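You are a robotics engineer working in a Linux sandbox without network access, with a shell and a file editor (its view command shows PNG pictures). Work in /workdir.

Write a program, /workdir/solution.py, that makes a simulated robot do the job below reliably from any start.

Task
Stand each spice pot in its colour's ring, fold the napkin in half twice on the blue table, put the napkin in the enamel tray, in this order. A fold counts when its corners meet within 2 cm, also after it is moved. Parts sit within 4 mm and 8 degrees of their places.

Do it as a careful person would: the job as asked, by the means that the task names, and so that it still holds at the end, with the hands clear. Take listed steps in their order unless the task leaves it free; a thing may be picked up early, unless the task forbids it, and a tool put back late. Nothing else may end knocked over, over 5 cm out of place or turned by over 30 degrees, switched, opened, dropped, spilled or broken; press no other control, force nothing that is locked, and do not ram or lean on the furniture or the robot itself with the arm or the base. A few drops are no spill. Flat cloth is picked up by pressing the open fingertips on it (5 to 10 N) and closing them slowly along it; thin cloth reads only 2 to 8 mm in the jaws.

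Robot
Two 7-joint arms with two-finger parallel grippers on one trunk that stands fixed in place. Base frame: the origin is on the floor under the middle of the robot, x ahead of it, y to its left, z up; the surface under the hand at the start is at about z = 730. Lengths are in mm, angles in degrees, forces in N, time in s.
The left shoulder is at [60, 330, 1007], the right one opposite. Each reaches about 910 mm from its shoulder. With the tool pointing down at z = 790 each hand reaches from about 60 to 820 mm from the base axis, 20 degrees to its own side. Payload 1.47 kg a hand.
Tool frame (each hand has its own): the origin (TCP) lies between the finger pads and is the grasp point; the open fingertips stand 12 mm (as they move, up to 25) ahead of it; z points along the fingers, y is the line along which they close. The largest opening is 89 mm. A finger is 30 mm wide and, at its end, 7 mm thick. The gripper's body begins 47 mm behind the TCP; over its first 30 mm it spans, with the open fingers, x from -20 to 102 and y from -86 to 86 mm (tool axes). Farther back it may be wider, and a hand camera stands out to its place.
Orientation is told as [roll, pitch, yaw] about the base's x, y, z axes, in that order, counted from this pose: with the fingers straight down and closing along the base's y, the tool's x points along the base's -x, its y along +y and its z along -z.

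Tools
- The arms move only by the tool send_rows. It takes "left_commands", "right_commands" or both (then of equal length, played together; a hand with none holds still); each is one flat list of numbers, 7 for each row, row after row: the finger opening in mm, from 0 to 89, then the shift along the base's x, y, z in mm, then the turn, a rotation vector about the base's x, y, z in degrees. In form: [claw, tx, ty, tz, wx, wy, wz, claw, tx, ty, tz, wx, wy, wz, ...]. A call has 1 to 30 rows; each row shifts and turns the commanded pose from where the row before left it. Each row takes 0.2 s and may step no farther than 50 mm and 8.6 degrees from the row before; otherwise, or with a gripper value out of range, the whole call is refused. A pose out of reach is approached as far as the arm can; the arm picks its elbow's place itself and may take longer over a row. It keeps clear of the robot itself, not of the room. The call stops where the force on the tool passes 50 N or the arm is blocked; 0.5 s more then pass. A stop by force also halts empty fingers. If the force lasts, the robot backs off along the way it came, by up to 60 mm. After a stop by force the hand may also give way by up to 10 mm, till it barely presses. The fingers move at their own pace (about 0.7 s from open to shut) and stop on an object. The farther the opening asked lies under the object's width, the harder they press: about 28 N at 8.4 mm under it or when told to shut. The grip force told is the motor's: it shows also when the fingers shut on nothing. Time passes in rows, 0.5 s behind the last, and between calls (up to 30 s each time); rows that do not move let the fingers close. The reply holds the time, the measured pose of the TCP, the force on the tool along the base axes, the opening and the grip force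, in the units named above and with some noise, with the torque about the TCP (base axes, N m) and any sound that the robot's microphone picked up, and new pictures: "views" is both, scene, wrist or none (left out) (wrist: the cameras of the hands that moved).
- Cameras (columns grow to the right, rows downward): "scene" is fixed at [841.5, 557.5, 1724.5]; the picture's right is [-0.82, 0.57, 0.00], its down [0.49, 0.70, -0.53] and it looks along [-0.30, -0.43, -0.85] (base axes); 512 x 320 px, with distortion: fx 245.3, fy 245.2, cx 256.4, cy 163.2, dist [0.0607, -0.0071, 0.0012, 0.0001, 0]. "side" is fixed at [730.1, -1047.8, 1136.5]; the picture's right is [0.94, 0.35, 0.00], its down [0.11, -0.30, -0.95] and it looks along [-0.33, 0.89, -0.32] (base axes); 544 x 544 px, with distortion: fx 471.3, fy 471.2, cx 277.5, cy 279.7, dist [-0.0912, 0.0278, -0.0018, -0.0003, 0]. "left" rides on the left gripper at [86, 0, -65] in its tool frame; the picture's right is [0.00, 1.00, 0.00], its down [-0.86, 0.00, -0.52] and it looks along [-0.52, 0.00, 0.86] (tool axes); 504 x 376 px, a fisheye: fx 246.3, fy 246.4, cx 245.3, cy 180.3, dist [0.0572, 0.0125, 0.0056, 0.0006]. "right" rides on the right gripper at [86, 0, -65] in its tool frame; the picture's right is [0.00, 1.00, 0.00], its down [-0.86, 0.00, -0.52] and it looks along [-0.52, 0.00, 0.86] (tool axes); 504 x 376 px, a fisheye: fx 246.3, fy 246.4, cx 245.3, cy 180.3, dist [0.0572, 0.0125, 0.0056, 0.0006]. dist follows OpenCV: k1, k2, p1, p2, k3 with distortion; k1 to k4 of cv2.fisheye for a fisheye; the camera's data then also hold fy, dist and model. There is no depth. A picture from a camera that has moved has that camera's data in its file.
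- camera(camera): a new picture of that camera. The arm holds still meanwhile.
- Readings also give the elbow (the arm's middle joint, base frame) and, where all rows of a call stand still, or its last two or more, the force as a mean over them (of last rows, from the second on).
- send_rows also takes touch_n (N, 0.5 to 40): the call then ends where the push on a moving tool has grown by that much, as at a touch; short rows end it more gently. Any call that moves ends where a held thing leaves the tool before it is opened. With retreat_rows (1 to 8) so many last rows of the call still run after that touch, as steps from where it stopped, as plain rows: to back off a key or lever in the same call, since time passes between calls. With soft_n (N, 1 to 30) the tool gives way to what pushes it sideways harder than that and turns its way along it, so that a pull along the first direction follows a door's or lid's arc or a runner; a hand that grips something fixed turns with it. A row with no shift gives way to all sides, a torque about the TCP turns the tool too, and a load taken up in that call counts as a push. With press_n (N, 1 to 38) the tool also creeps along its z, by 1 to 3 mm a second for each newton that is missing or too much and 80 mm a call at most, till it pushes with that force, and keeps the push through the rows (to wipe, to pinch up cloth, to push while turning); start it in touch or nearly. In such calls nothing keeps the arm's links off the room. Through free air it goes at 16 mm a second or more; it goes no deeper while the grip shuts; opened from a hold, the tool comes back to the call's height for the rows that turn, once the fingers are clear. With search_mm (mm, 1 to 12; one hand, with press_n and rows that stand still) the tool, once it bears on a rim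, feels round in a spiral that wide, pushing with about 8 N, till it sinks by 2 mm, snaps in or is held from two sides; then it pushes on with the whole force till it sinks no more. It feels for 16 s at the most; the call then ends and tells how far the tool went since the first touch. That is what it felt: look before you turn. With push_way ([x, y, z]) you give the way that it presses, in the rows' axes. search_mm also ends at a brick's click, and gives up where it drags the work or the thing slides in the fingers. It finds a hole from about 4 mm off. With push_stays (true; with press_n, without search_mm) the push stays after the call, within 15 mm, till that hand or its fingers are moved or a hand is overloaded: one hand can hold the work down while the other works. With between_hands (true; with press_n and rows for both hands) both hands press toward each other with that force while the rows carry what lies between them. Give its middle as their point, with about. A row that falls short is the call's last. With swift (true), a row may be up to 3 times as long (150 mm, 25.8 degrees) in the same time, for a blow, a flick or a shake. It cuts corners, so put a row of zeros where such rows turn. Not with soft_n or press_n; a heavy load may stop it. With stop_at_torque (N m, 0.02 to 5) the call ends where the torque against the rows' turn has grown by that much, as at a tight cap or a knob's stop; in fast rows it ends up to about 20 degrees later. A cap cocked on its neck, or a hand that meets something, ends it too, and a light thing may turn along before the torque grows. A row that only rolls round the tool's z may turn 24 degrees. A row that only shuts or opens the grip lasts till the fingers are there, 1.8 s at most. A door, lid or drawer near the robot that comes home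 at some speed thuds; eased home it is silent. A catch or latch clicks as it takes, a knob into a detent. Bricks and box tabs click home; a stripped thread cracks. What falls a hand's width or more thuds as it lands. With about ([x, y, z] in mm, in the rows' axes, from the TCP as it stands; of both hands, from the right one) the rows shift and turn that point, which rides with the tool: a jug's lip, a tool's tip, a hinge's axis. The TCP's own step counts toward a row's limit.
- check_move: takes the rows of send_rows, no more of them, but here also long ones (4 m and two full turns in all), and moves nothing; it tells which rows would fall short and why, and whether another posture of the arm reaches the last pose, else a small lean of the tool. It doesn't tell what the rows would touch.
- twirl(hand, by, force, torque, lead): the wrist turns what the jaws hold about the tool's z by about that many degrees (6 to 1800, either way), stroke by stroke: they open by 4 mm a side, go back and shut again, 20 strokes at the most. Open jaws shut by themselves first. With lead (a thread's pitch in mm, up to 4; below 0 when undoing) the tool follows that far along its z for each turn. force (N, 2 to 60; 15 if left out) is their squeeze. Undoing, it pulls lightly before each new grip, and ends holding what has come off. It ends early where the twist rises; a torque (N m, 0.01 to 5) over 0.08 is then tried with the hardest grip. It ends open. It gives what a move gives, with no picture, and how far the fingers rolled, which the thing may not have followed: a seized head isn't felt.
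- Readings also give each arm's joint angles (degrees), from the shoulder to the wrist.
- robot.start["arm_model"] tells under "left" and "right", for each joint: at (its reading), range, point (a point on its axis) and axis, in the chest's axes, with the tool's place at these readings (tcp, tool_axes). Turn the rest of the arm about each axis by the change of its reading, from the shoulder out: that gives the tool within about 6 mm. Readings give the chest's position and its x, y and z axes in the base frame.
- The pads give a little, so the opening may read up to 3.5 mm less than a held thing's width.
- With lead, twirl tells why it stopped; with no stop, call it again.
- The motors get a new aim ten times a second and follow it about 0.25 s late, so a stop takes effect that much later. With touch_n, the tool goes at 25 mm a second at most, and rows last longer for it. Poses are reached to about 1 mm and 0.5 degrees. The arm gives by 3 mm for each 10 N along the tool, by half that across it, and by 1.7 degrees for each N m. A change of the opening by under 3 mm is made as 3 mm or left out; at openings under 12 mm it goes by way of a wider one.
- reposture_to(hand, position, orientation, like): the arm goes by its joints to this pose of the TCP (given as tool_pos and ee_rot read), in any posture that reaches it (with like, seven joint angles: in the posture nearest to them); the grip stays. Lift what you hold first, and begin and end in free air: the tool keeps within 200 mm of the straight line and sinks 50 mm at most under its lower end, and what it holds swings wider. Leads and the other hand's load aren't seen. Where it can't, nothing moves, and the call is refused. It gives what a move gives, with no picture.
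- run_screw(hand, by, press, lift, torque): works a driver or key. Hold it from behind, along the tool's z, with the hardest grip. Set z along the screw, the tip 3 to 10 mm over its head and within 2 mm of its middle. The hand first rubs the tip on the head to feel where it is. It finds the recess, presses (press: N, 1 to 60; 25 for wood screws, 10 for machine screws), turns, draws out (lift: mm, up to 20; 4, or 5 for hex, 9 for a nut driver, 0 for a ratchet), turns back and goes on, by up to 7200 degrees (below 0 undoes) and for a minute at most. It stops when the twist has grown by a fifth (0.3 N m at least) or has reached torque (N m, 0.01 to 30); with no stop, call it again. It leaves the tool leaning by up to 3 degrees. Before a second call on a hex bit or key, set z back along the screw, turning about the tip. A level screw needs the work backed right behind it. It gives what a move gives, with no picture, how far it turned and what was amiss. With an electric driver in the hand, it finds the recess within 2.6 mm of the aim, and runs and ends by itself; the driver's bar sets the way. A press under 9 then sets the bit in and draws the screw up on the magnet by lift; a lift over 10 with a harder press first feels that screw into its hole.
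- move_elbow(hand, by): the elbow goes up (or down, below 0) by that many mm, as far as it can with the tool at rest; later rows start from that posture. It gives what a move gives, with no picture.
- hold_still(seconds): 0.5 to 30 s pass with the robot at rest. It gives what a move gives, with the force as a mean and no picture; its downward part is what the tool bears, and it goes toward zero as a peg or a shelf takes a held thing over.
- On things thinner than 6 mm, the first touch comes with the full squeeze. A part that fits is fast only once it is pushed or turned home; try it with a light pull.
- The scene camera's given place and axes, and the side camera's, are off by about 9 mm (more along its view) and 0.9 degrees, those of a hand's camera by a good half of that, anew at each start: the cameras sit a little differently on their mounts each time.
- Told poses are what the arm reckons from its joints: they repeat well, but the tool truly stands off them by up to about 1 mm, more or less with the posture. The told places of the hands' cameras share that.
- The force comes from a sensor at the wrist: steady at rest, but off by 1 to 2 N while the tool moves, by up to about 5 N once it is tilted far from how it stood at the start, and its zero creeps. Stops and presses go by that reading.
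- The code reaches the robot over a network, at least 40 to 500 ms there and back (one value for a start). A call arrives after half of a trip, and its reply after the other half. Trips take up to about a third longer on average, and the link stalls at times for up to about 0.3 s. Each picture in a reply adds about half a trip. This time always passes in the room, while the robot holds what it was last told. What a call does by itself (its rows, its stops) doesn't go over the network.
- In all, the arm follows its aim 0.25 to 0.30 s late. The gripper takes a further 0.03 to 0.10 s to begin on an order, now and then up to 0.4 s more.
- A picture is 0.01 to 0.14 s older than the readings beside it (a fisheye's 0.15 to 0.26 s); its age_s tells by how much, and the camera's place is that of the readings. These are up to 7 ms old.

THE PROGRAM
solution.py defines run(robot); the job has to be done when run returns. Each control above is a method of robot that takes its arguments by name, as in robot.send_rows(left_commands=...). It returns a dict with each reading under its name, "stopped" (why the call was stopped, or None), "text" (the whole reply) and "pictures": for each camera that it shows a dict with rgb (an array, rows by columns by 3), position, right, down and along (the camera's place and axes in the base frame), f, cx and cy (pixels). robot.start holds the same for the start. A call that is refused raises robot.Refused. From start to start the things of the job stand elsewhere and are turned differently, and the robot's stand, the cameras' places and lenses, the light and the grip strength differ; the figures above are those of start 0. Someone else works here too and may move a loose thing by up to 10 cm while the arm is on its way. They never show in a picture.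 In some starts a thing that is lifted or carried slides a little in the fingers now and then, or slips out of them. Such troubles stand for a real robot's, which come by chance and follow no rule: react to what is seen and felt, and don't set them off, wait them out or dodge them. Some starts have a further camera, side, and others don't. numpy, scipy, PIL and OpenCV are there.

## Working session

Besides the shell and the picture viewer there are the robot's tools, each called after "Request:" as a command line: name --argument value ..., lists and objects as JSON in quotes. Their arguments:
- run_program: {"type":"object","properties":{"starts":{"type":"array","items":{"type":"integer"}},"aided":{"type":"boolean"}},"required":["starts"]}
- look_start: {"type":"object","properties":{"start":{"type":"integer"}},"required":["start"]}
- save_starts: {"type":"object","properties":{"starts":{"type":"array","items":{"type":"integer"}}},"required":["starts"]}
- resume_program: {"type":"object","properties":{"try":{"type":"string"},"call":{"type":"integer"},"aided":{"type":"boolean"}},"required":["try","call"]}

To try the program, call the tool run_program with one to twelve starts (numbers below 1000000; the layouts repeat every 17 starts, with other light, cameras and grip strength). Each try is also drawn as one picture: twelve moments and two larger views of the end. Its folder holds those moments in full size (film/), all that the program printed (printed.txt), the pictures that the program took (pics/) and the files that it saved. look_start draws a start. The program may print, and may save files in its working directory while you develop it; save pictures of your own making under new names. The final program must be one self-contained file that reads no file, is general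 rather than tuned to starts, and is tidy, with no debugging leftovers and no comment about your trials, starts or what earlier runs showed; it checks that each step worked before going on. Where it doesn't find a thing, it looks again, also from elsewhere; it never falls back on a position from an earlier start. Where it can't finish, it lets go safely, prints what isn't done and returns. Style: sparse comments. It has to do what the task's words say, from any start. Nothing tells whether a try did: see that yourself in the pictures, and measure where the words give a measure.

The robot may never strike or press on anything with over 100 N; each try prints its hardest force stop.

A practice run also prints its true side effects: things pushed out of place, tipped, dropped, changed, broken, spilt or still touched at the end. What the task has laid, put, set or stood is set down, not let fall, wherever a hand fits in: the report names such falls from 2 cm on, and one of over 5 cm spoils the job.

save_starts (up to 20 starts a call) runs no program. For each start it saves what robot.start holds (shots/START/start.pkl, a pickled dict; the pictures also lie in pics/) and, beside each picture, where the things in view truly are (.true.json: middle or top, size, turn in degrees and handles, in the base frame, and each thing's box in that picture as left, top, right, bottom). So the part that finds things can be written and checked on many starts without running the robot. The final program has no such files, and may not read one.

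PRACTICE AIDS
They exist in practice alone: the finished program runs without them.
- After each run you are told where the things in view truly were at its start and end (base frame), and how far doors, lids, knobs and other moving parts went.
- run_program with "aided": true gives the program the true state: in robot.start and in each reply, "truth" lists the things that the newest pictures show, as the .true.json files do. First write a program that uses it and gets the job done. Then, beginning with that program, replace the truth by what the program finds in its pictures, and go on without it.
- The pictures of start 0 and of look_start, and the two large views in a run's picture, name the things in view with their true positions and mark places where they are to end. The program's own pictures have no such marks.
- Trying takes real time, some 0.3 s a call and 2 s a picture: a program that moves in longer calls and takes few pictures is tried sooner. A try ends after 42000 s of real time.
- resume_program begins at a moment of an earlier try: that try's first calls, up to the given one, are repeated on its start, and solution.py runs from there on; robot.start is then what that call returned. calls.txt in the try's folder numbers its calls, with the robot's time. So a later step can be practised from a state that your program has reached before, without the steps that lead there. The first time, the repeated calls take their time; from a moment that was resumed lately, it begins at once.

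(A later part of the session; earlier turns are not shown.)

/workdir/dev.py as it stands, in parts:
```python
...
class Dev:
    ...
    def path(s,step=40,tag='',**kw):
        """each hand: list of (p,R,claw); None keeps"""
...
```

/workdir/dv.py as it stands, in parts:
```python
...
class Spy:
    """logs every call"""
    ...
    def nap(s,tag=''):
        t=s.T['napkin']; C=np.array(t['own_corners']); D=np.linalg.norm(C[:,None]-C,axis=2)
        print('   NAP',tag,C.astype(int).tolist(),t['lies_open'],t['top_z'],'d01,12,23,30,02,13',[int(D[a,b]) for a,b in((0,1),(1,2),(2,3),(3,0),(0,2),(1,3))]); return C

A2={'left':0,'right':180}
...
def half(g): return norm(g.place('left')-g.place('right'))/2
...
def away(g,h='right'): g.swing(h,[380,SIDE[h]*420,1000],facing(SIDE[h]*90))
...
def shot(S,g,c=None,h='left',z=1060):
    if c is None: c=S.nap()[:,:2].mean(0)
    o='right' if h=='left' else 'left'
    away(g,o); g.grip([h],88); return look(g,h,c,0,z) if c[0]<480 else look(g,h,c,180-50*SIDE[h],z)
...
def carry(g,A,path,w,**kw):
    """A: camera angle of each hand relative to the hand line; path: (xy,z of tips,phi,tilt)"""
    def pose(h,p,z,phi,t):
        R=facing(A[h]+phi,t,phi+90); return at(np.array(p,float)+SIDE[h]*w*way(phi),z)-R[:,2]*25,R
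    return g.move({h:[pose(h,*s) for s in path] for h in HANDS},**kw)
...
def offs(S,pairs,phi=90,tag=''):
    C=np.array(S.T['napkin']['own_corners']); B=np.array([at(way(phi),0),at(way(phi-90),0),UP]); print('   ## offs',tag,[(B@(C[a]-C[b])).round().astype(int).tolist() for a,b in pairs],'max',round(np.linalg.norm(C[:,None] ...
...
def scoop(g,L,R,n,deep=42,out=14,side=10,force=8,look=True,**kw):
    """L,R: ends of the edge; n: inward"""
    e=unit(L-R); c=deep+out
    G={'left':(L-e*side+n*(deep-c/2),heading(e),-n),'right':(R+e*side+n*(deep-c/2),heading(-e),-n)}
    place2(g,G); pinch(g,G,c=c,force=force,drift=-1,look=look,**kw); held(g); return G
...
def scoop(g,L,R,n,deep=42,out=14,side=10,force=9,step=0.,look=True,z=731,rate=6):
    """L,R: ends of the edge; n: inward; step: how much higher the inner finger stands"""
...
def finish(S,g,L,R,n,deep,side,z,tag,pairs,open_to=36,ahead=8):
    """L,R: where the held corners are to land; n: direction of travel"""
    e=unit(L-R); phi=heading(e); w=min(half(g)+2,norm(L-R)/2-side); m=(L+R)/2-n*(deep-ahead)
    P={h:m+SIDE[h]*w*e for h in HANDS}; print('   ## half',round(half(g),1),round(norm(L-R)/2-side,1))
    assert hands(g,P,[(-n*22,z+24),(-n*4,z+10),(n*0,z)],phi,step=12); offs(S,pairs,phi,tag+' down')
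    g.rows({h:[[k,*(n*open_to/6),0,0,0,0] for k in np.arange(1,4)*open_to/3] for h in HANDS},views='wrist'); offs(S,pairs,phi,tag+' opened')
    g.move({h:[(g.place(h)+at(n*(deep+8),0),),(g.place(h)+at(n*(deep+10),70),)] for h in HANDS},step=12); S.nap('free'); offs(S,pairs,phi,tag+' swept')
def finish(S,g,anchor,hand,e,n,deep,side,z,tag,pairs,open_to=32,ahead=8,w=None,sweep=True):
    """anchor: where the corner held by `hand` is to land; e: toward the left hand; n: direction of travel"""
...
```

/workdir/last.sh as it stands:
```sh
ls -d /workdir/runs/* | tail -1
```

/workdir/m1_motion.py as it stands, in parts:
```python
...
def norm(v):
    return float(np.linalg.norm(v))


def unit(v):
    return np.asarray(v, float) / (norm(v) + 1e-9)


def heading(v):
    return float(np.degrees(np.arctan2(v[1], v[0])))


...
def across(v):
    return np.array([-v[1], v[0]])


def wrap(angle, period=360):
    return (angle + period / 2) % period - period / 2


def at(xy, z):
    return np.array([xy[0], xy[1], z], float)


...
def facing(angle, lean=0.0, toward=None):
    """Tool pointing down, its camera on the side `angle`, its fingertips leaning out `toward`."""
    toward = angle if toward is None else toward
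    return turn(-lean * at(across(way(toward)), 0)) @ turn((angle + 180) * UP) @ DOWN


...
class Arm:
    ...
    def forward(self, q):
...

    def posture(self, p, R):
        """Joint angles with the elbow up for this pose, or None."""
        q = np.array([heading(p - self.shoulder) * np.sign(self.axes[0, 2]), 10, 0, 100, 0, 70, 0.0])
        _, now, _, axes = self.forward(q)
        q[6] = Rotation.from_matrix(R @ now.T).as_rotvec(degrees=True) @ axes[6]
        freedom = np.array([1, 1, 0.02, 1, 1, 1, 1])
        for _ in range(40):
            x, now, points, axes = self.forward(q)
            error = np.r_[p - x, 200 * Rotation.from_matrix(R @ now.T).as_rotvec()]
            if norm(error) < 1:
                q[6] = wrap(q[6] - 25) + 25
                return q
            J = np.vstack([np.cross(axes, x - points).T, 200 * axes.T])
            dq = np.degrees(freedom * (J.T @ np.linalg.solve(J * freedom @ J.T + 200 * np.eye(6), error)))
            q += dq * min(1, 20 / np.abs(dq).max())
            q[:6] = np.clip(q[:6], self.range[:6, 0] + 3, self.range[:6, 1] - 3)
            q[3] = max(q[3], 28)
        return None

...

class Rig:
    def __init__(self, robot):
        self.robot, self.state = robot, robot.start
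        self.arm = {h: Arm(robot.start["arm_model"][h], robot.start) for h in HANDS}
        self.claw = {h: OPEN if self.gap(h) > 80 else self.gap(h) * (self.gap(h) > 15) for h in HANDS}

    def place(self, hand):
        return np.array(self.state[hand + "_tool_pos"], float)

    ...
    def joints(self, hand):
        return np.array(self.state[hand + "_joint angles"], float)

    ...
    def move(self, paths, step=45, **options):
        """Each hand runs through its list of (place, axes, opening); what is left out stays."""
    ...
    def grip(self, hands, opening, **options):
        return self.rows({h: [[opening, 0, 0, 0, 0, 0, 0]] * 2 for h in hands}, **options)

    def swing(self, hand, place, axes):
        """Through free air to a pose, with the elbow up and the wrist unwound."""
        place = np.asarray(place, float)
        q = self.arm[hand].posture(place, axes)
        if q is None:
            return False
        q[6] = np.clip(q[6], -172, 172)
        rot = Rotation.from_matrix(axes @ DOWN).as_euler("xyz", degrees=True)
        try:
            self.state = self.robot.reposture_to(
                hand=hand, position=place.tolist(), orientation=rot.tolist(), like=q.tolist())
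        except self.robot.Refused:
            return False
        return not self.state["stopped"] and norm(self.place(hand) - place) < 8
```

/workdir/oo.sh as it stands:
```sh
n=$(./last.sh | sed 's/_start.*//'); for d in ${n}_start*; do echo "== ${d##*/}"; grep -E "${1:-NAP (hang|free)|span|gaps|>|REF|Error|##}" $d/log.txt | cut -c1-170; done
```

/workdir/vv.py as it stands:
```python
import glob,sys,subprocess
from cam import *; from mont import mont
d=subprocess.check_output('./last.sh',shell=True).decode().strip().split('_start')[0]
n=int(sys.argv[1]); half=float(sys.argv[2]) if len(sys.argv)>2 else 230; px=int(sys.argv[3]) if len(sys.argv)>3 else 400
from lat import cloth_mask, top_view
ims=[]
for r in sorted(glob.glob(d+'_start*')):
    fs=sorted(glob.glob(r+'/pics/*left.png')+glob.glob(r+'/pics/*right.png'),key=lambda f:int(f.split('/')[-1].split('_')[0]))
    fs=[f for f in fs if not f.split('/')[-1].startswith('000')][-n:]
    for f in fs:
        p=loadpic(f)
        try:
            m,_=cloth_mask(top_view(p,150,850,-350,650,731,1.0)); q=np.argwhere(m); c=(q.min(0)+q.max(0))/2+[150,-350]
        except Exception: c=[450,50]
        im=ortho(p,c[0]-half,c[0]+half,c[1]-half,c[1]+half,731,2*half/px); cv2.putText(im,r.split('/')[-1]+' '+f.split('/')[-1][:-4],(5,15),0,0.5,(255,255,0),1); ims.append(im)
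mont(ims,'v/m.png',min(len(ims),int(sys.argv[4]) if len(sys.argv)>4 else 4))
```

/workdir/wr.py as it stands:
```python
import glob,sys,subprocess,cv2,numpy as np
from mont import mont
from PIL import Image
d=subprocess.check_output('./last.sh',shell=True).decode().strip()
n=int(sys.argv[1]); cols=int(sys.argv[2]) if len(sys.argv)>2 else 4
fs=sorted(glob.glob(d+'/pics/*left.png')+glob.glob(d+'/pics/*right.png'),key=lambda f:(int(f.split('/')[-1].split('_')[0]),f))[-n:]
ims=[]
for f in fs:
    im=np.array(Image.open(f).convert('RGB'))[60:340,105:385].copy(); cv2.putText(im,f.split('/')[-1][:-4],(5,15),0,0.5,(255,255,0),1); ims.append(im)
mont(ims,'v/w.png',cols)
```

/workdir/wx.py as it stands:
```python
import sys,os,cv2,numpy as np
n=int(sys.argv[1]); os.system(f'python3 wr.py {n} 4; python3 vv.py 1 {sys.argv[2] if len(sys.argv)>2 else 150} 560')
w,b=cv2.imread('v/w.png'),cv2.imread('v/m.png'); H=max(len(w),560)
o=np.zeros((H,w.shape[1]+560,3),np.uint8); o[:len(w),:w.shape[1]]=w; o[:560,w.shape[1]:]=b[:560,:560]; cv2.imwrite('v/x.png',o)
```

Request:
resume_program --try "052_start16" --call 42 --aided true

```text
start 16: the program crashed; ended at 141 s after 17 calls; force stops 0; side effects: napkin is still touched; picture: runs/062_start16/film.png
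truly, at the start (base frame, mm): spice stand middle [515.0, -252.0, 743.0], turned -7.0 degrees; salt pot middle [471.0, -522.0, 758.0], turned 3.0 degrees; pepper pot middle [625.0, -544.0, 758.0], turned 117.0 degrees; chilli pot middle [393.0, -359.0, 758.0], turned -164.0 degrees; turmeric pot middle [545.0, -506.0, 758.0], turned -131.0 degrees; coriander pot middle [652.0, -609.0, 758.0], turned 18.0 degrees; cumin pot middle [405.0, -569.0, 758.0], turned -68.0 degrees; ginger pot middle [550.0, -565.0, 758.0], turned 7.0 degrees; cloves pot middle [822.0, -533.0, 758.0], turned 72.0 degrees; napkin middle [525.0, 279.0, 749.0], its own corners [[441.0, 368.0, 735.0], [423.0, 161.0, 735.0], [593.0, 166.0, 735.0], [615.0, 386.0, 735.0]], 39% lying open; blue table top [640.0, -55.0, 730.0], turned -90.0 degrees; linen tray top [527.0, 278.0, 734.0], turned -88.0 degrees; enamel tray middle [527.0, 278.0, 742.0], turned -88.0 degrees; yellow t-shirt middle [730.0, -47.0, 763.0], its own corners (two of the hem, then the upper outer ends) [[677.0, -126.0, 732.0], [657.0, 49.0, 735.0], [725.0, 20.0, 731.0], [733.0, -69.0, 731.0]], the middle of its top edge [747.0, 17.0, 732.0], 18% lying open; folded teal t-shirt middle [778.0, -362.0, 761.0], turned -89.0 degrees
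truly, at the end (base frame, mm): spice stand middle [515.0, -252.0, 743.0], turned -7.0 degrees; salt pot middle [471.0, -522.0, 758.0], turned 3.0 degrees; pepper pot middle [625.0, -544.0, 758.0], turned 117.0 degrees; chilli pot middle [393.0, -359.0, 758.0], turned -164.0 degrees; turmeric pot middle [545.0, -506.0, 758.0], turned -131.0 degrees; coriander pot middle [652.0, -609.0, 758.0], turned 18.0 degrees; cumin pot middle [405.0, -569.0, 758.0], turned -68.0 degrees; ginger pot middle [550.0, -565.0, 758.0], turned 7.0 degrees; cloves pot middle [822.0, -533.0, 758.0], turned 72.0 degrees; napkin middle [399.0, 30.0, 735.0], its own corners [[230.0, 73.0, 731.0], [249.0, 101.0, 755.0], [482.0, -77.0, 756.0], [494.0, -98.0, 730.0]], 41% lying open; blue table top [640.0, -55.0, 730.0], turned -90.0 degrees; linen tray top [350.0, 385.0, 734.0], turned 180.0 degrees; yellow t-shirt middle [730.0, -47.0, 763.0], its own corners (two of the hem, then the upper outer ends) [[677.0, -126.0, 732.0], [657.0, 49.0, 735.0], [725.0, 20.0, 731.0], [733.0, -69.0, 731.0]], the middle of its top edge [747.0, 17.0, 732.0], 18% lying open; enamel tray middle [350.0, 385.0, 742.0], turned 180.0 degrees; folded teal t-shirt middle [778.0, -362.0, 761.0], turned -89.0 degrees; folded teal t-shirt middle [789.0, -369.0, 740.0], turned -91.0 degrees
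Traceback (most recent call last):
  File "solution.py", line 14, in run
    scoop(g,a+e*166,a,n,deep=deep,out=14,side=side,step=1.8); S.nap('scooped'); offs(S,pairs,phi,'scooped')
    ~~~~~^^^^^^^^^^^^^^^^^^^^^^^^^^^^^^^^^^^^^^^^^^^^^^^^^^^
  File "/workdir/dv.py", line 140, in scoop
    g.rows(rows,press_n=force,**({'views':'wrist'} if look else {})); print('   gaps',[(g.gap(h),g.state[h+'_gripper_force']) for h in P]); held(g)
                                                                                                                                            ~~~~^^^
  File "/workdir/dv.py", line 58, in held
    for h in hs: assert 0.6<g.gap(h)<16,(h,g.gap(h))
                        ^^^^^^^^^^^^^^^
AssertionError: ('left', 0.0)
```

```bash
cd /workdir; ./oo.sh 'NAP [a-z]|span|gaps|>|REF|Error|##'; python3 wx.py 9 150; tail -1 $(./last.sh)/calls.txt
```

```text
== 062_start16
   gaps [(1.3, 9.1), (2.0, 9.1)]
   NAP scooped [[236, 217, 731], [545, 196, 730], [545, -114, 743], [239, -124, 731]] 0.95 743.0 d01,12,23,30,02,13 [309, 310, 306, 341, 452, 442]
   span 304
   NAP hang [[236, 107, 742], [269, 121, 1057], [511, -108, 1072], [492, -101, 738]] 0.1 1072.0 d01,12,23,30,02,13 [317, 333, 334, 329, 480, 448]
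   NAP half [[243, 82, 731], [388, 258, 871], [632, 33, 892], [503, -100, 731]] 0.63 892.0 d01,12,23,30,02,13 [267, 332, 245, 317, 423, 401]
   NAP over [[243, 83, 731], [315, 171, 779], [557, -56, 793], [503, -100, 731]] 0.49 793.0 d01,12,23,30,02,13 [123, 332, 93, 317, 348, 333]
   ## offs f1 down [[3, 38, 15], [-5, 23, 17]] max 328
   ## offs f1 opened [[0, 45, 13], [-2, 23, 20]] max 326
   NAP free [[229, 73, 731], [246, 97, 751], [499, -98, 763], [497, -101, 731]] 0.43 763.0 d01,12,23,30,02,13 [35, 319, 32, 319, 321, 320]
   ## offs f1 swept [[0, 29, 20], [0, 4, 32]] max 321
   gaps [(0.0, 21.9), (3.6, 5.9)]
59 140.7 s send_rows
```

View /workdir/v/x.png

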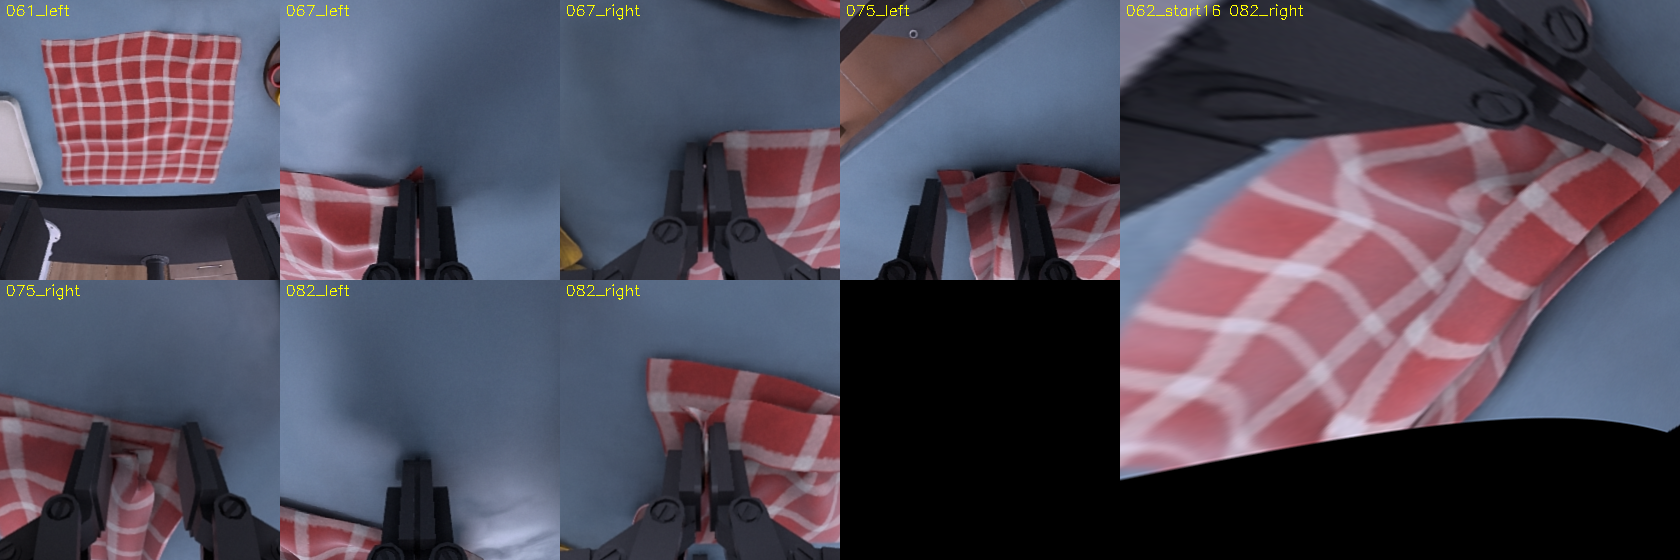

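```bash
cd /workdir; cat > solution.py <<'E'
import sys; sys.path.insert(0,'/workdir')
from dv import *
def sw(g,h,p,R,q7):
    q=g.arm[h].posture(p,R); q[6]=q7
    rot=Rotation.from_matrix(R@DOWN).as_euler('xyz',degrees=True)
    try: g.state=g.robot.reposture_to(hand=h,position=list(map(float,p)),orientation=rot.tolist(),like=q.tolist())
    except g.robot.Refused: print('## refused',h)
def run(robot):
    S=Spy(robot); g=Rig(S)
    for phi,x in((0,335),(0,435),(15,350)):
        away(g,'left'); away(g,'right'); g.grip(HANDS,40); e=way(phi); n=across(e); o=np.array([x,100.])
        sw(g,'right',at(o-e*73,850),facing(phi+180),-150); sw(g,'left',at(o+e*73,850),facing(phi),30)
        for s in(0,-100,-200,-260,-100,0,60,120,170,220,260):
            ok=carry(g,A2,[(o+n*s,780,phi,0)],73)
            print('##',phi,x,s,ok,g.place('right').round(),g.place('left').round(),g.joints('right').round().astype(int),g.joints('left').round().astype(int),np.array(g.state['left_elbow']).round())
            if not ok and s>0: break
        g.move({h:[(g.place(h)+[0,-100,80],)] for h in HANDS}); g.go('left',g.place('left')+[100,100,50])
E
```

```text
(no output)
```

Request:
resume_program --try "052_start16" --call 42 --aided true

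```text
start 16: the program ran to its end; ended at 211 s after 54 calls; force stops 0; side effects: none; picture: runs/063_start16/film.png
truly, at the start (base frame, mm): spice stand middle [515.0, -252.0, 743.0], turned -7.0 degrees; salt pot middle [471.0, -522.0, 758.0], turned 3.0 degrees; pepper pot middle [625.0, -544.0, 758.0], turned 117.0 degrees; chilli pot middle [393.0, -359.0, 758.0], turned -164.0 degrees; turmeric pot middle [545.0, -506.0, 758.0], turned -131.0 degrees; coriander pot middle [652.0, -609.0, 758.0], turned 18.0 degrees; cumin pot middle [405.0, -569.0, 758.0], turned -68.0 degrees; ginger pot middle [550.0, -565.0, 758.0], turned 7.0 degrees; cloves pot middle [822.0, -533.0, 758.0], turned 72.0 degrees; napkin middle [525.0, 279.0, 749.0], its own corners [[441.0, 368.0, 735.0], [423.0, 161.0, 735.0], [593.0, 166.0, 735.0], [615.0, 386.0, 735.0]], 39% lying open; blue table top [640.0, -55.0, 730.0], turned -90.0 degrees; linen tray top [527.0, 278.0, 734.0], turned -88.0 degrees; enamel tray middle [527.0, 278.0, 742.0], turned -88.0 degrees; yellow t-shirt middle [730.0, -47.0, 763.0], its own corners (two of the hem, then the upper outer ends) [[677.0, -126.0, 732.0], [657.0, 49.0, 735.0], [725.0, 20.0, 731.0], [733.0, -69.0, 731.0]], the middle of its top edge [747.0, 17.0, 732.0], 18% lying open; folded teal t-shirt middle [778.0, -362.0, 761.0], turned -89.0 degrees
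truly, at the end (base frame, mm): spice stand middle [515.0, -252.0, 743.0], turned -7.0 degrees; salt pot middle [471.0, -522.0, 758.0], turned 3.0 degrees; pepper pot middle [625.0, -544.0, 758.0], turned 117.0 degrees; chilli pot middle [393.0, -359.0, 758.0], turned -164.0 degrees; turmeric pot middle [545.0, -506.0, 758.0], turned -131.0 degrees; coriander pot middle [652.0, -609.0, 758.0], turned 18.0 degrees; cumin pot middle [405.0, -569.0, 758.0], turned -68.0 degrees; ginger pot middle [550.0, -565.0, 758.0], turned 7.0 degrees; cloves pot middle [822.0, -533.0, 758.0], turned 72.0 degrees; napkin middle [404.0, 39.0, 732.0], its own corners [[237.0, 217.0, 731.0], [565.0, 202.0, 731.0], [566.0, -117.0, 741.0], [239.0, -124.0, 731.0]], 97% lying open; blue table top [640.0, -55.0, 730.0], turned -90.0 degrees; linen tray top [350.0, 385.0, 734.0], turned 180.0 degrees; enamel tray middle [350.0, 385.0, 742.0], turned 180.0 degrees
```

```bash
cd /workdir; ./oo.sh '>|REF|Error|##' | tr -s ' '
```

```text
== 063_start16
5 reposture_to REFUSED it found no way there; nothing moved
## refused left
## 0 335 0 True [262. 100. 804.] [408. 100. 805.] [ 69 16 -4 127 2 38 -116] [ -1 8 34 139 -8 35 39] [ 145. 302. 1291.]
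## 0 335 -100 True [262. 1. 805.] [408. 0. 804.] [ 64 2 -5 146 0 32 -121] [ 11 19 33 125 -16 40 56] [ 191. 276. 1269.]
## 0 335 -200 True [ 262. -100. 805.] [408. -99. 805.] [ 62 -13 -14 161 -6 32 -127] [ 22 32 32 108 -23 47 66] [ 228. 232. 1232.]
## 0 335 -260 True [ 262. -160. 805.] [ 409. -160. 805.] [ 55 -23 -18 169 -12 34 -131] [ 30 40 30 94 -24 53 70] [ 241. 195. 1201.]
## 0 335 -100 True [262. -1. 805.] [408. -1. 805.] [ 67 2 -9 146 1 33 -122] [ 11 19 33 126 -17 39 55] [ 190. 276. 1269.]
## 0 335 0 True [262. 101. 805.] [408. 100. 805.] [ 69 16 -4 127 2 38 -116] [ 0 8 33 139 -8 34 40] [ 143. 301. 1291.]
## 0 335 60 True [262. 160. 806.] [408. 162. 805.] [ 72 24 -5 114 3 42 -115] [-56 11 80 145 -19 34 40] [ 139. 354. 1293.]
## 0 335 120 True [262. 220. 805.] [408. 219. 805.] [ 74 33 -5 98 3 48 -112] [-79 18 94 149 -31 37 40] [ 127. 406. 1287.]
## 0 335 170 True [262. 269. 805.] [408. 270. 805.] [ 74 42 -4 84 3 54 -110] [-90 26 95 150 -41 41 40] [ 113. 452. 1273.]
## 0 335 220 True [262. 320. 805.] [408. 320. 805.] [ 75 53 -3 65 3 62 -109] [-98 35 95 150 -51 47 39] [ 90. 498. 1251.]
## 0 335 260 True [262. 359. 804.] [408. 360. 805.] [ 75 69 -3 36 2 75 -107] [-101 49 94 148 -62 58 40] [ 68. 554. 1202.]
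19 reposture_to REFUSED it found no way there; nothing moved
23 reposture_to REFUSED it found no way there; nothing moved
## refused left
## 0 435 0 True [362. 99. 805.] [508. 100. 804.] [ 68 24 -13 115 8 42 -130] [-36 48 71 116 -55 59 63] [ 276. 423. 1189.]
## 0 435 -100 True [362. 1. 805.] [508. 1. 805.] [ 64 12 -16 133 5 36 -136] [-17 53 66 104 -55 63 70] [ 310. 356. 1167.]
## 0 435 -200 True [ 362. -100. 805.] [ 507. -100. 805.] [ 58 0 -21 147 0 32 -143] [ 2 60 62 85 -55 69 72] [ 324. 274. 1133.]
## 0 435 -260 True [ 362. -159. 805.] [ 509. -160. 806.] [ 53 -5 -24 153 -4 32 -148] [ 15 64 58 69 -54 73 72] [ 315. 214. 1108.]
## 0 435 -100 True [363. -3. 805.] [507. -1. 804.] [ 65 11 -18 134 6 36 -138] [-17 53 66 103 -55 63 70] [ 310. 355. 1166.]
## 0 435 0 True [362. 101. 805.] [508. 99. 806.] [ 68 24 -14 115 8 42 -130] [-35 48 71 116 -55 59 63] [ 276. 422. 1190.]
## 0 435 60 True [362. 160. 806.] [508. 162. 805.] [ 69 32 -12 101 8 48 -127] [-47 46 74 122 -55 57 58] [ 247. 456. 1201.]
## 0 435 120 True [362. 220. 805.] [508. 220. 804.] [ 71 41 -12 86 10 54 -124] [-57 45 76 126 -56 57 52] [ 221. 484. 1204.]
## 0 435 170 True [362. 270. 805.] [509. 269. 806.] [ 70 51 -10 69 9 61 -121] [-65 45 77 128 -56 56 46] [ 197. 504. 1206.]
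## 0 435 220 True [361. 321. 806.] [508. 320. 805.] [ 68 68 -9 37 8 76 -118] [-73 45 78 129 -56 56 40] [ 172. 521. 1206.]
 > right hand out of reach, approached as far as the arm can: row 1 (row 1: the arm is stretched; short by 31.0 mm and 0.0 degrees)
## 0 435 260 False [361. 329. 805.] [508. 360. 805.] [ 67 78 -8 19 8 83 -116] [-77 45 78 128 -56 57 36] [ 158. 529. 1206.]
## 15 350 0 True [280. 82. 804.] [420. 120. 804.] [ 68 14 -6 129 2 37 -135] [ 28 6 3 140 0 34 46] [ 134. 289. 1292.]
## 15 350 -100 True [305. -16. 805.] [447. 22. 805.] [ 61 4 -9 143 2 33 -144] [ 38 18 0 122 0 39 54] [ 172. 242. 1268.]
## 15 350 -200 True [ 331. -113. 805.] [472. -74. 806.] [ 53 -5 -14 154 -3 32 -154] [ 43 31 2 102 -1 47 60] [ 204. 194. 1230.]
## 15 350 -260 True [ 347. -169. 805.] [ 488. -132. 805.] [ 52 -9 -24 157 -8 31 -160] [46 41 2 85 -2 54 63] [ 221. 162. 1193.]
## 15 350 -100 True [306. -17. 806.] [446. 23. 805.] [ 63 4 -11 143 2 33 -144] [ 38 18 1 123 -1 39 54] [ 172. 243. 1269.]
## 15 350 0 True [280. 81. 804.] [422. 118. 806.] [ 67 14 -5 129 2 37 -134] [ 32 7 -2 139 0 34 45] [ 134. 285. 1292.]
## 15 350 60 True [263. 139. 805.] [404. 178. 806.] [ 72 21 -6 118 3 41 -131] [ 28 0 -4 148 0 32 39] [ 107. 310. 1300.]
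 > the right wrist leant on something, up to 13 N
## 15 350 120 True [249. 196. 805.] [390. 234. 805.] [ 74 28 -4 107 3 44 -127] [ 57 -7 -42 154 -9 32 38] [ 91. 347. 1303.]
## 15 350 170 True [236. 246. 805.] [376. 284. 805.] [ 76 36 -3 94 2 50 -124] [ 57 -16 -52 158 -22 34 40] [ 69. 393. 1298.]
## 15 350 220 True [222. 294. 805.] [364. 332. 805.] [ 77 44 -3 80 3 56 -121] [ 54 -24 -61 160 -35 38 40] [ 42. 434. 1285.]
 > right hand out of reach, approached as far as the arm can: row 1 (row 1: the arm would meet the robot's body; short by 20.0 mm and 0.0 degrees)
## 15 350 260 False [216. 313. 805.] [352. 371. 805.] [ 78 48 -3 73 2 59 -120] [ 48 -28 -63 161 -42 40 37] [ 15. 450. 1276.]
```

```bash
cd /workdir; python3 - <<'E'
s=open('m1_motion.py').read()
a=s.index('    def posture'); b=s.index('class Rig')
s=s[:a]+'''    def posture(self, p, R, wrist=25, elbow=0):
        """Joint angles for this pose, or None: the last joint near `wrist`, the elbow swung out by `elbow`."""
        q = np.array([heading(p - self.shoulder) * np.sign(self.axes[0, 2]), 10, 0, 100, 0, 70, 0.0])
        if elbow:
            q[:3] += [-elbow, 25, elbow]
        _, now, _, axes = self.forward(q)
        q[6] = Rotation.from_matrix(R @ now.T).as_rotvec(degrees=True) @ axes[6]
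        freedom = np.array([1, 1, 0.02, 1, 1, 1, 1])
        for _ in range(40):
            x, now, points, axes = self.forward(q)
            error = np.r_[p - x, 200 * Rotation.from_matrix(R @ now.T).as_rotvec()]
            if norm(error) < 1:
                q[6] = wrap(q[6] - wrist) + wrist
                return q
            J = np.vstack([np.cross(axes, x - points).T, 200 * axes.T])
            dq = np.degrees(freedom * (J.T @ np.linalg.solve(J * freedom @ J.T + 200 * np.eye(6), error)))
            q += dq * min(1, 20 / np.abs(dq).max())
            q[:6] = np.clip(q[:6], self.range[:6, 0] + 3, self.range[:6, 1] - 3)
            q[3] = max(q[3], 28)
        return None

    def reaches(self, p, R):
        q = self.posture(p, R, wrist=0)
        return q is not None and abs(q[6]) < 165


'''+s[b:]
s=s.replace("def swing(self, hand, place, axes):","def swing(self, hand, place, axes, **manner):").replace("posture(place, axes)","posture(place, axes, **manner)")
open('m1_motion.py','w').write(s)
E
cat >> dv.py <<'E'
def place2(g,G,z=860):
    row=abs(wrap(G['left'][1]))<40 if len(G)==2 else False
    for h in (('right','left') if row else G):
        kw={'left':{'elbow':75},'right':{'wrist':-100}}[h] if row else {}
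        if not g.swing(h,at(G[h][0],z),facing(G[h][1]),**kw): print('   ## swing failed',h)
def arc(g,a,b,phi,w,deep,z=731):
    """a: middle of the held edge, b: where it goes"""
    n=unit(b-a); L=norm(b-a); r=L/2-deep; m=(a+b)/2
    return carry(g,A2,[(m+n*r*x,z+r*y,phi,0) for x,y in((-.95,.16),(-.75,.43),(-.3,.72),(.25,.72),(.65,.45))],w,step=22)
E
cat > solution.py <<'E'
import sys; sys.path.insert(0,'/workdir')
from dv import *
def run(robot):
    S=Spy(robot); g=Rig(S); C=S.nap()[:,:2]; pairs=[(1,0),(2,3)]
    deep=44; side=12; a,b=(C[1]+C[2])/2,(C[0]+C[3])/2; e=unit(C[1]-C[2]); n=across(e)
    scoop(g,C[1],C[2],n,deep=deep,out=10,side=side,step=1.0); S.nap('scooped')
    e=unit(C[0]-C[3]); w=half(g)+3; assert arc(g,a,b,heading(e),w,deep); C=S.nap('over')[:,:2]
    finish(S,g,C[3]-e*3,'right',e,across(e),deep,side,736,'f1',pairs,w=w,ahead=9); shot(S,g)
    C=S.nap()[:,:2]; pairs=[(0,1),(3,2),(0,3),(1,2)]
    b,a=(C[2]+C[3])/2,(C[0]+C[1])/2; n=unit(b-a); e=across(n); phi=heading(e); away(g,'left')
    scoop(g,a+e*166,a,n,deep=deep,out=12,side=side,step=1.8); S.nap('scooped'); offs(S,pairs,phi,'scooped'); print('##',g.joints('left'),g.joints('right'))
    assert arc(g,a+e*83,b+e*83,phi,half(g),deep); offs(S,pairs,phi,'over')
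    C=S.nap('over')[:,:2]; b=(C[2]+C[3])/2
    finish(S,g,b,'right',e,n,deep,side,739,'f2',pairs,ahead=2); shot(S,g)
E
```

```text
(no output)
```

Request:
resume_program --try "052_start16" --call 42 --aided true

```text
start 16: the program ran to its end; ended at 169 s after 27 calls; force stops 0; side effects: none; picture: runs/064_start16/film.png
truly, at the start (base frame, mm): spice stand middle [515.0, -252.0, 743.0], turned -7.0 degrees; salt pot middle [471.0, -522.0, 758.0], turned 3.0 degrees; pepper pot middle [625.0, -544.0, 758.0], turned 117.0 degrees; chilli pot middle [393.0, -359.0, 758.0], turned -164.0 degrees; turmeric pot middle [545.0, -506.0, 758.0], turned -131.0 degrees; coriander pot middle [652.0, -609.0, 758.0], turned 18.0 degrees; cumin pot middle [405.0, -569.0, 758.0], turned -68.0 degrees; ginger pot middle [550.0, -565.0, 758.0], turned 7.0 degrees; cloves pot middle [822.0, -533.0, 758.0], turned 72.0 degrees; napkin middle [525.0, 279.0, 749.0], its own corners [[441.0, 368.0, 735.0], [423.0, 161.0, 735.0], [593.0, 166.0, 735.0], [615.0, 386.0, 735.0]], 39% lying open; blue table top [640.0, -55.0, 730.0], turned -90.0 degrees; linen tray top [527.0, 278.0, 734.0], turned -88.0 degrees; enamel tray middle [527.0, 278.0, 742.0], turned -88.0 degrees; yellow t-shirt middle [730.0, -47.0, 763.0], its own corners (two of the hem, then the upper outer ends) [[677.0, -126.0, 732.0], [657.0, 49.0, 735.0], [725.0, 20.0, 731.0], [733.0, -69.0, 731.0]], the middle of its top edge [747.0, 17.0, 732.0], 18% lying open; folded teal t-shirt middle [778.0, -362.0, 761.0], turned -89.0 degrees
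truly, at the end (base frame, mm): spice stand middle [515.0, -252.0, 743.0], turned -7.0 degrees; salt pot middle [471.0, -522.0, 758.0], turned 3.0 degrees; pepper pot middle [625.0, -544.0, 758.0], turned 117.0 degrees; chilli pot middle [393.0, -359.0, 758.0], turned -164.0 degrees; turmeric pot middle [545.0, -506.0, 758.0], turned -131.0 degrees; coriander pot middle [652.0, -609.0, 758.0], turned 18.0 degrees; cumin pot middle [405.0, -569.0, 758.0], turned -68.0 degrees; ginger pot middle [550.0, -565.0, 758.0], turned 7.0 degrees; cloves pot middle [822.0, -533.0, 758.0], turned 72.0 degrees; napkin middle [320.0, -49.0, 734.0], its own corners [[238.0, -126.0, 739.0], [240.0, -123.0, 736.0], [247.0, -131.0, 731.0], [233.0, -122.0, 731.0]], 27% lying open; blue table top [640.0, -55.0, 730.0], turned -90.0 degrees; linen tray top [350.0, 385.0, 734.0], turned 180.0 degrees; inner sleeve middle [470.0, -765.0, 767.0], turned 0.0 degrees
```

```bash
cd /workdir; ./oo.sh 'NAP [a-z]|span|gaps|>|REF|Error|##'; python3 wx.py 10 150; grep camera $(./last.sh)/calls.txt
```

```text
== 064_start16
   gaps [(6.9, 5.4), (2.8, 7.2)]
   NAP scooped [[237, 217, 731], [528, 200, 734], [528, -118, 736], [239, -124, 731]] 0.92 750.0 d01,12,23,30,02,13 [291, 318, 289, 341, 443, 434]
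   NAP over [[237, 217, 731], [318, 206, 781], [321, -119, 785], [239, -124, 731]] 0.53 798.0 d01,12,23,30,02,13 [95, 325, 98, 341, 350, 342]
   ## offs f1 down [[-23, 38, 7], [-5, 38, 11]] max 348
   ## offs f1 opened [[-23, 8, 13], [-6, 13, 7]] max 345
   NAP free [[234, 216, 731], [239, 193, 741], [247, -129, 737], [235, -123, 731]] 0.52 747.0 d01,12,23,30,02,13 [25, 322, 14, 339, 345, 316]
   ## offs f1 swept [[-23, 5, 10], [-6, 12, 6]] max 345
16 reposture_to REFUSED it found no way there; nothing moved
   ## swing failed left
   gaps [(4.1, 22.8), (2.8, 7.8)]
   NAP scooped [[236, 168, 733], [240, 169, 758], [246, -124, 736], [233, -118, 732]] 0.46 760.0 d01,12,23,30,02,13 [25, 293, 14, 286, 292, 288]
   ## offs scooped [[-4, 1, -25], [-13, -6, -4], [7, -286, 1], [-2, -293, 22]] max 294
## [ 133.9  -19.7 -116.2  150.   -34.9   23.2   49.2] [  68.6   32.2    1.1  109.4   -3.3   42.1 -108.7]
   ## offs over [[-5, -1, -28], [-13, -6, -5], [5, -78, 49], [-3, -83, 72]] max 110
   NAP over [[237, -44, 781], [242, -45, 809], [246, -128, 737], [233, -122, 732]] 0.29 809.0 d01,12,23,30,02,13 [28, 109, 15, 92, 95, 109]
   ## offs f2 down [[-5, -1, -28], [-15, -8, -4], [6, -40, 9], [-4, -47, 33]] max 58
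   ## offs f2 opened [[-4, -18, 1], [-14, -9, 0], [6, -26, 21], [-4, -17, 20]] max 42
     > left hand out of reach, approached as far as the arm can: row 3 (row 3: joint 1 at its end (1 is at the shoulder); short by 6.0 mm and 0.0 degrees)
   NAP free [[237, -122, 742], [240, -123, 737], [247, -131, 731], [233, -122, 731]] 0.27 753.0 d01,12,23,30,02,13 [5, 12, 16, 11, 17, 9]
   ## offs f2 swept [[-3, -1, 5], [-14, -9, 0], [4, 0, 11], [-7, -8, 6]] max 17
24 63.2 s camera
42 101.9 s camera
55 130.5 s camera
68 168.5 s camera
```

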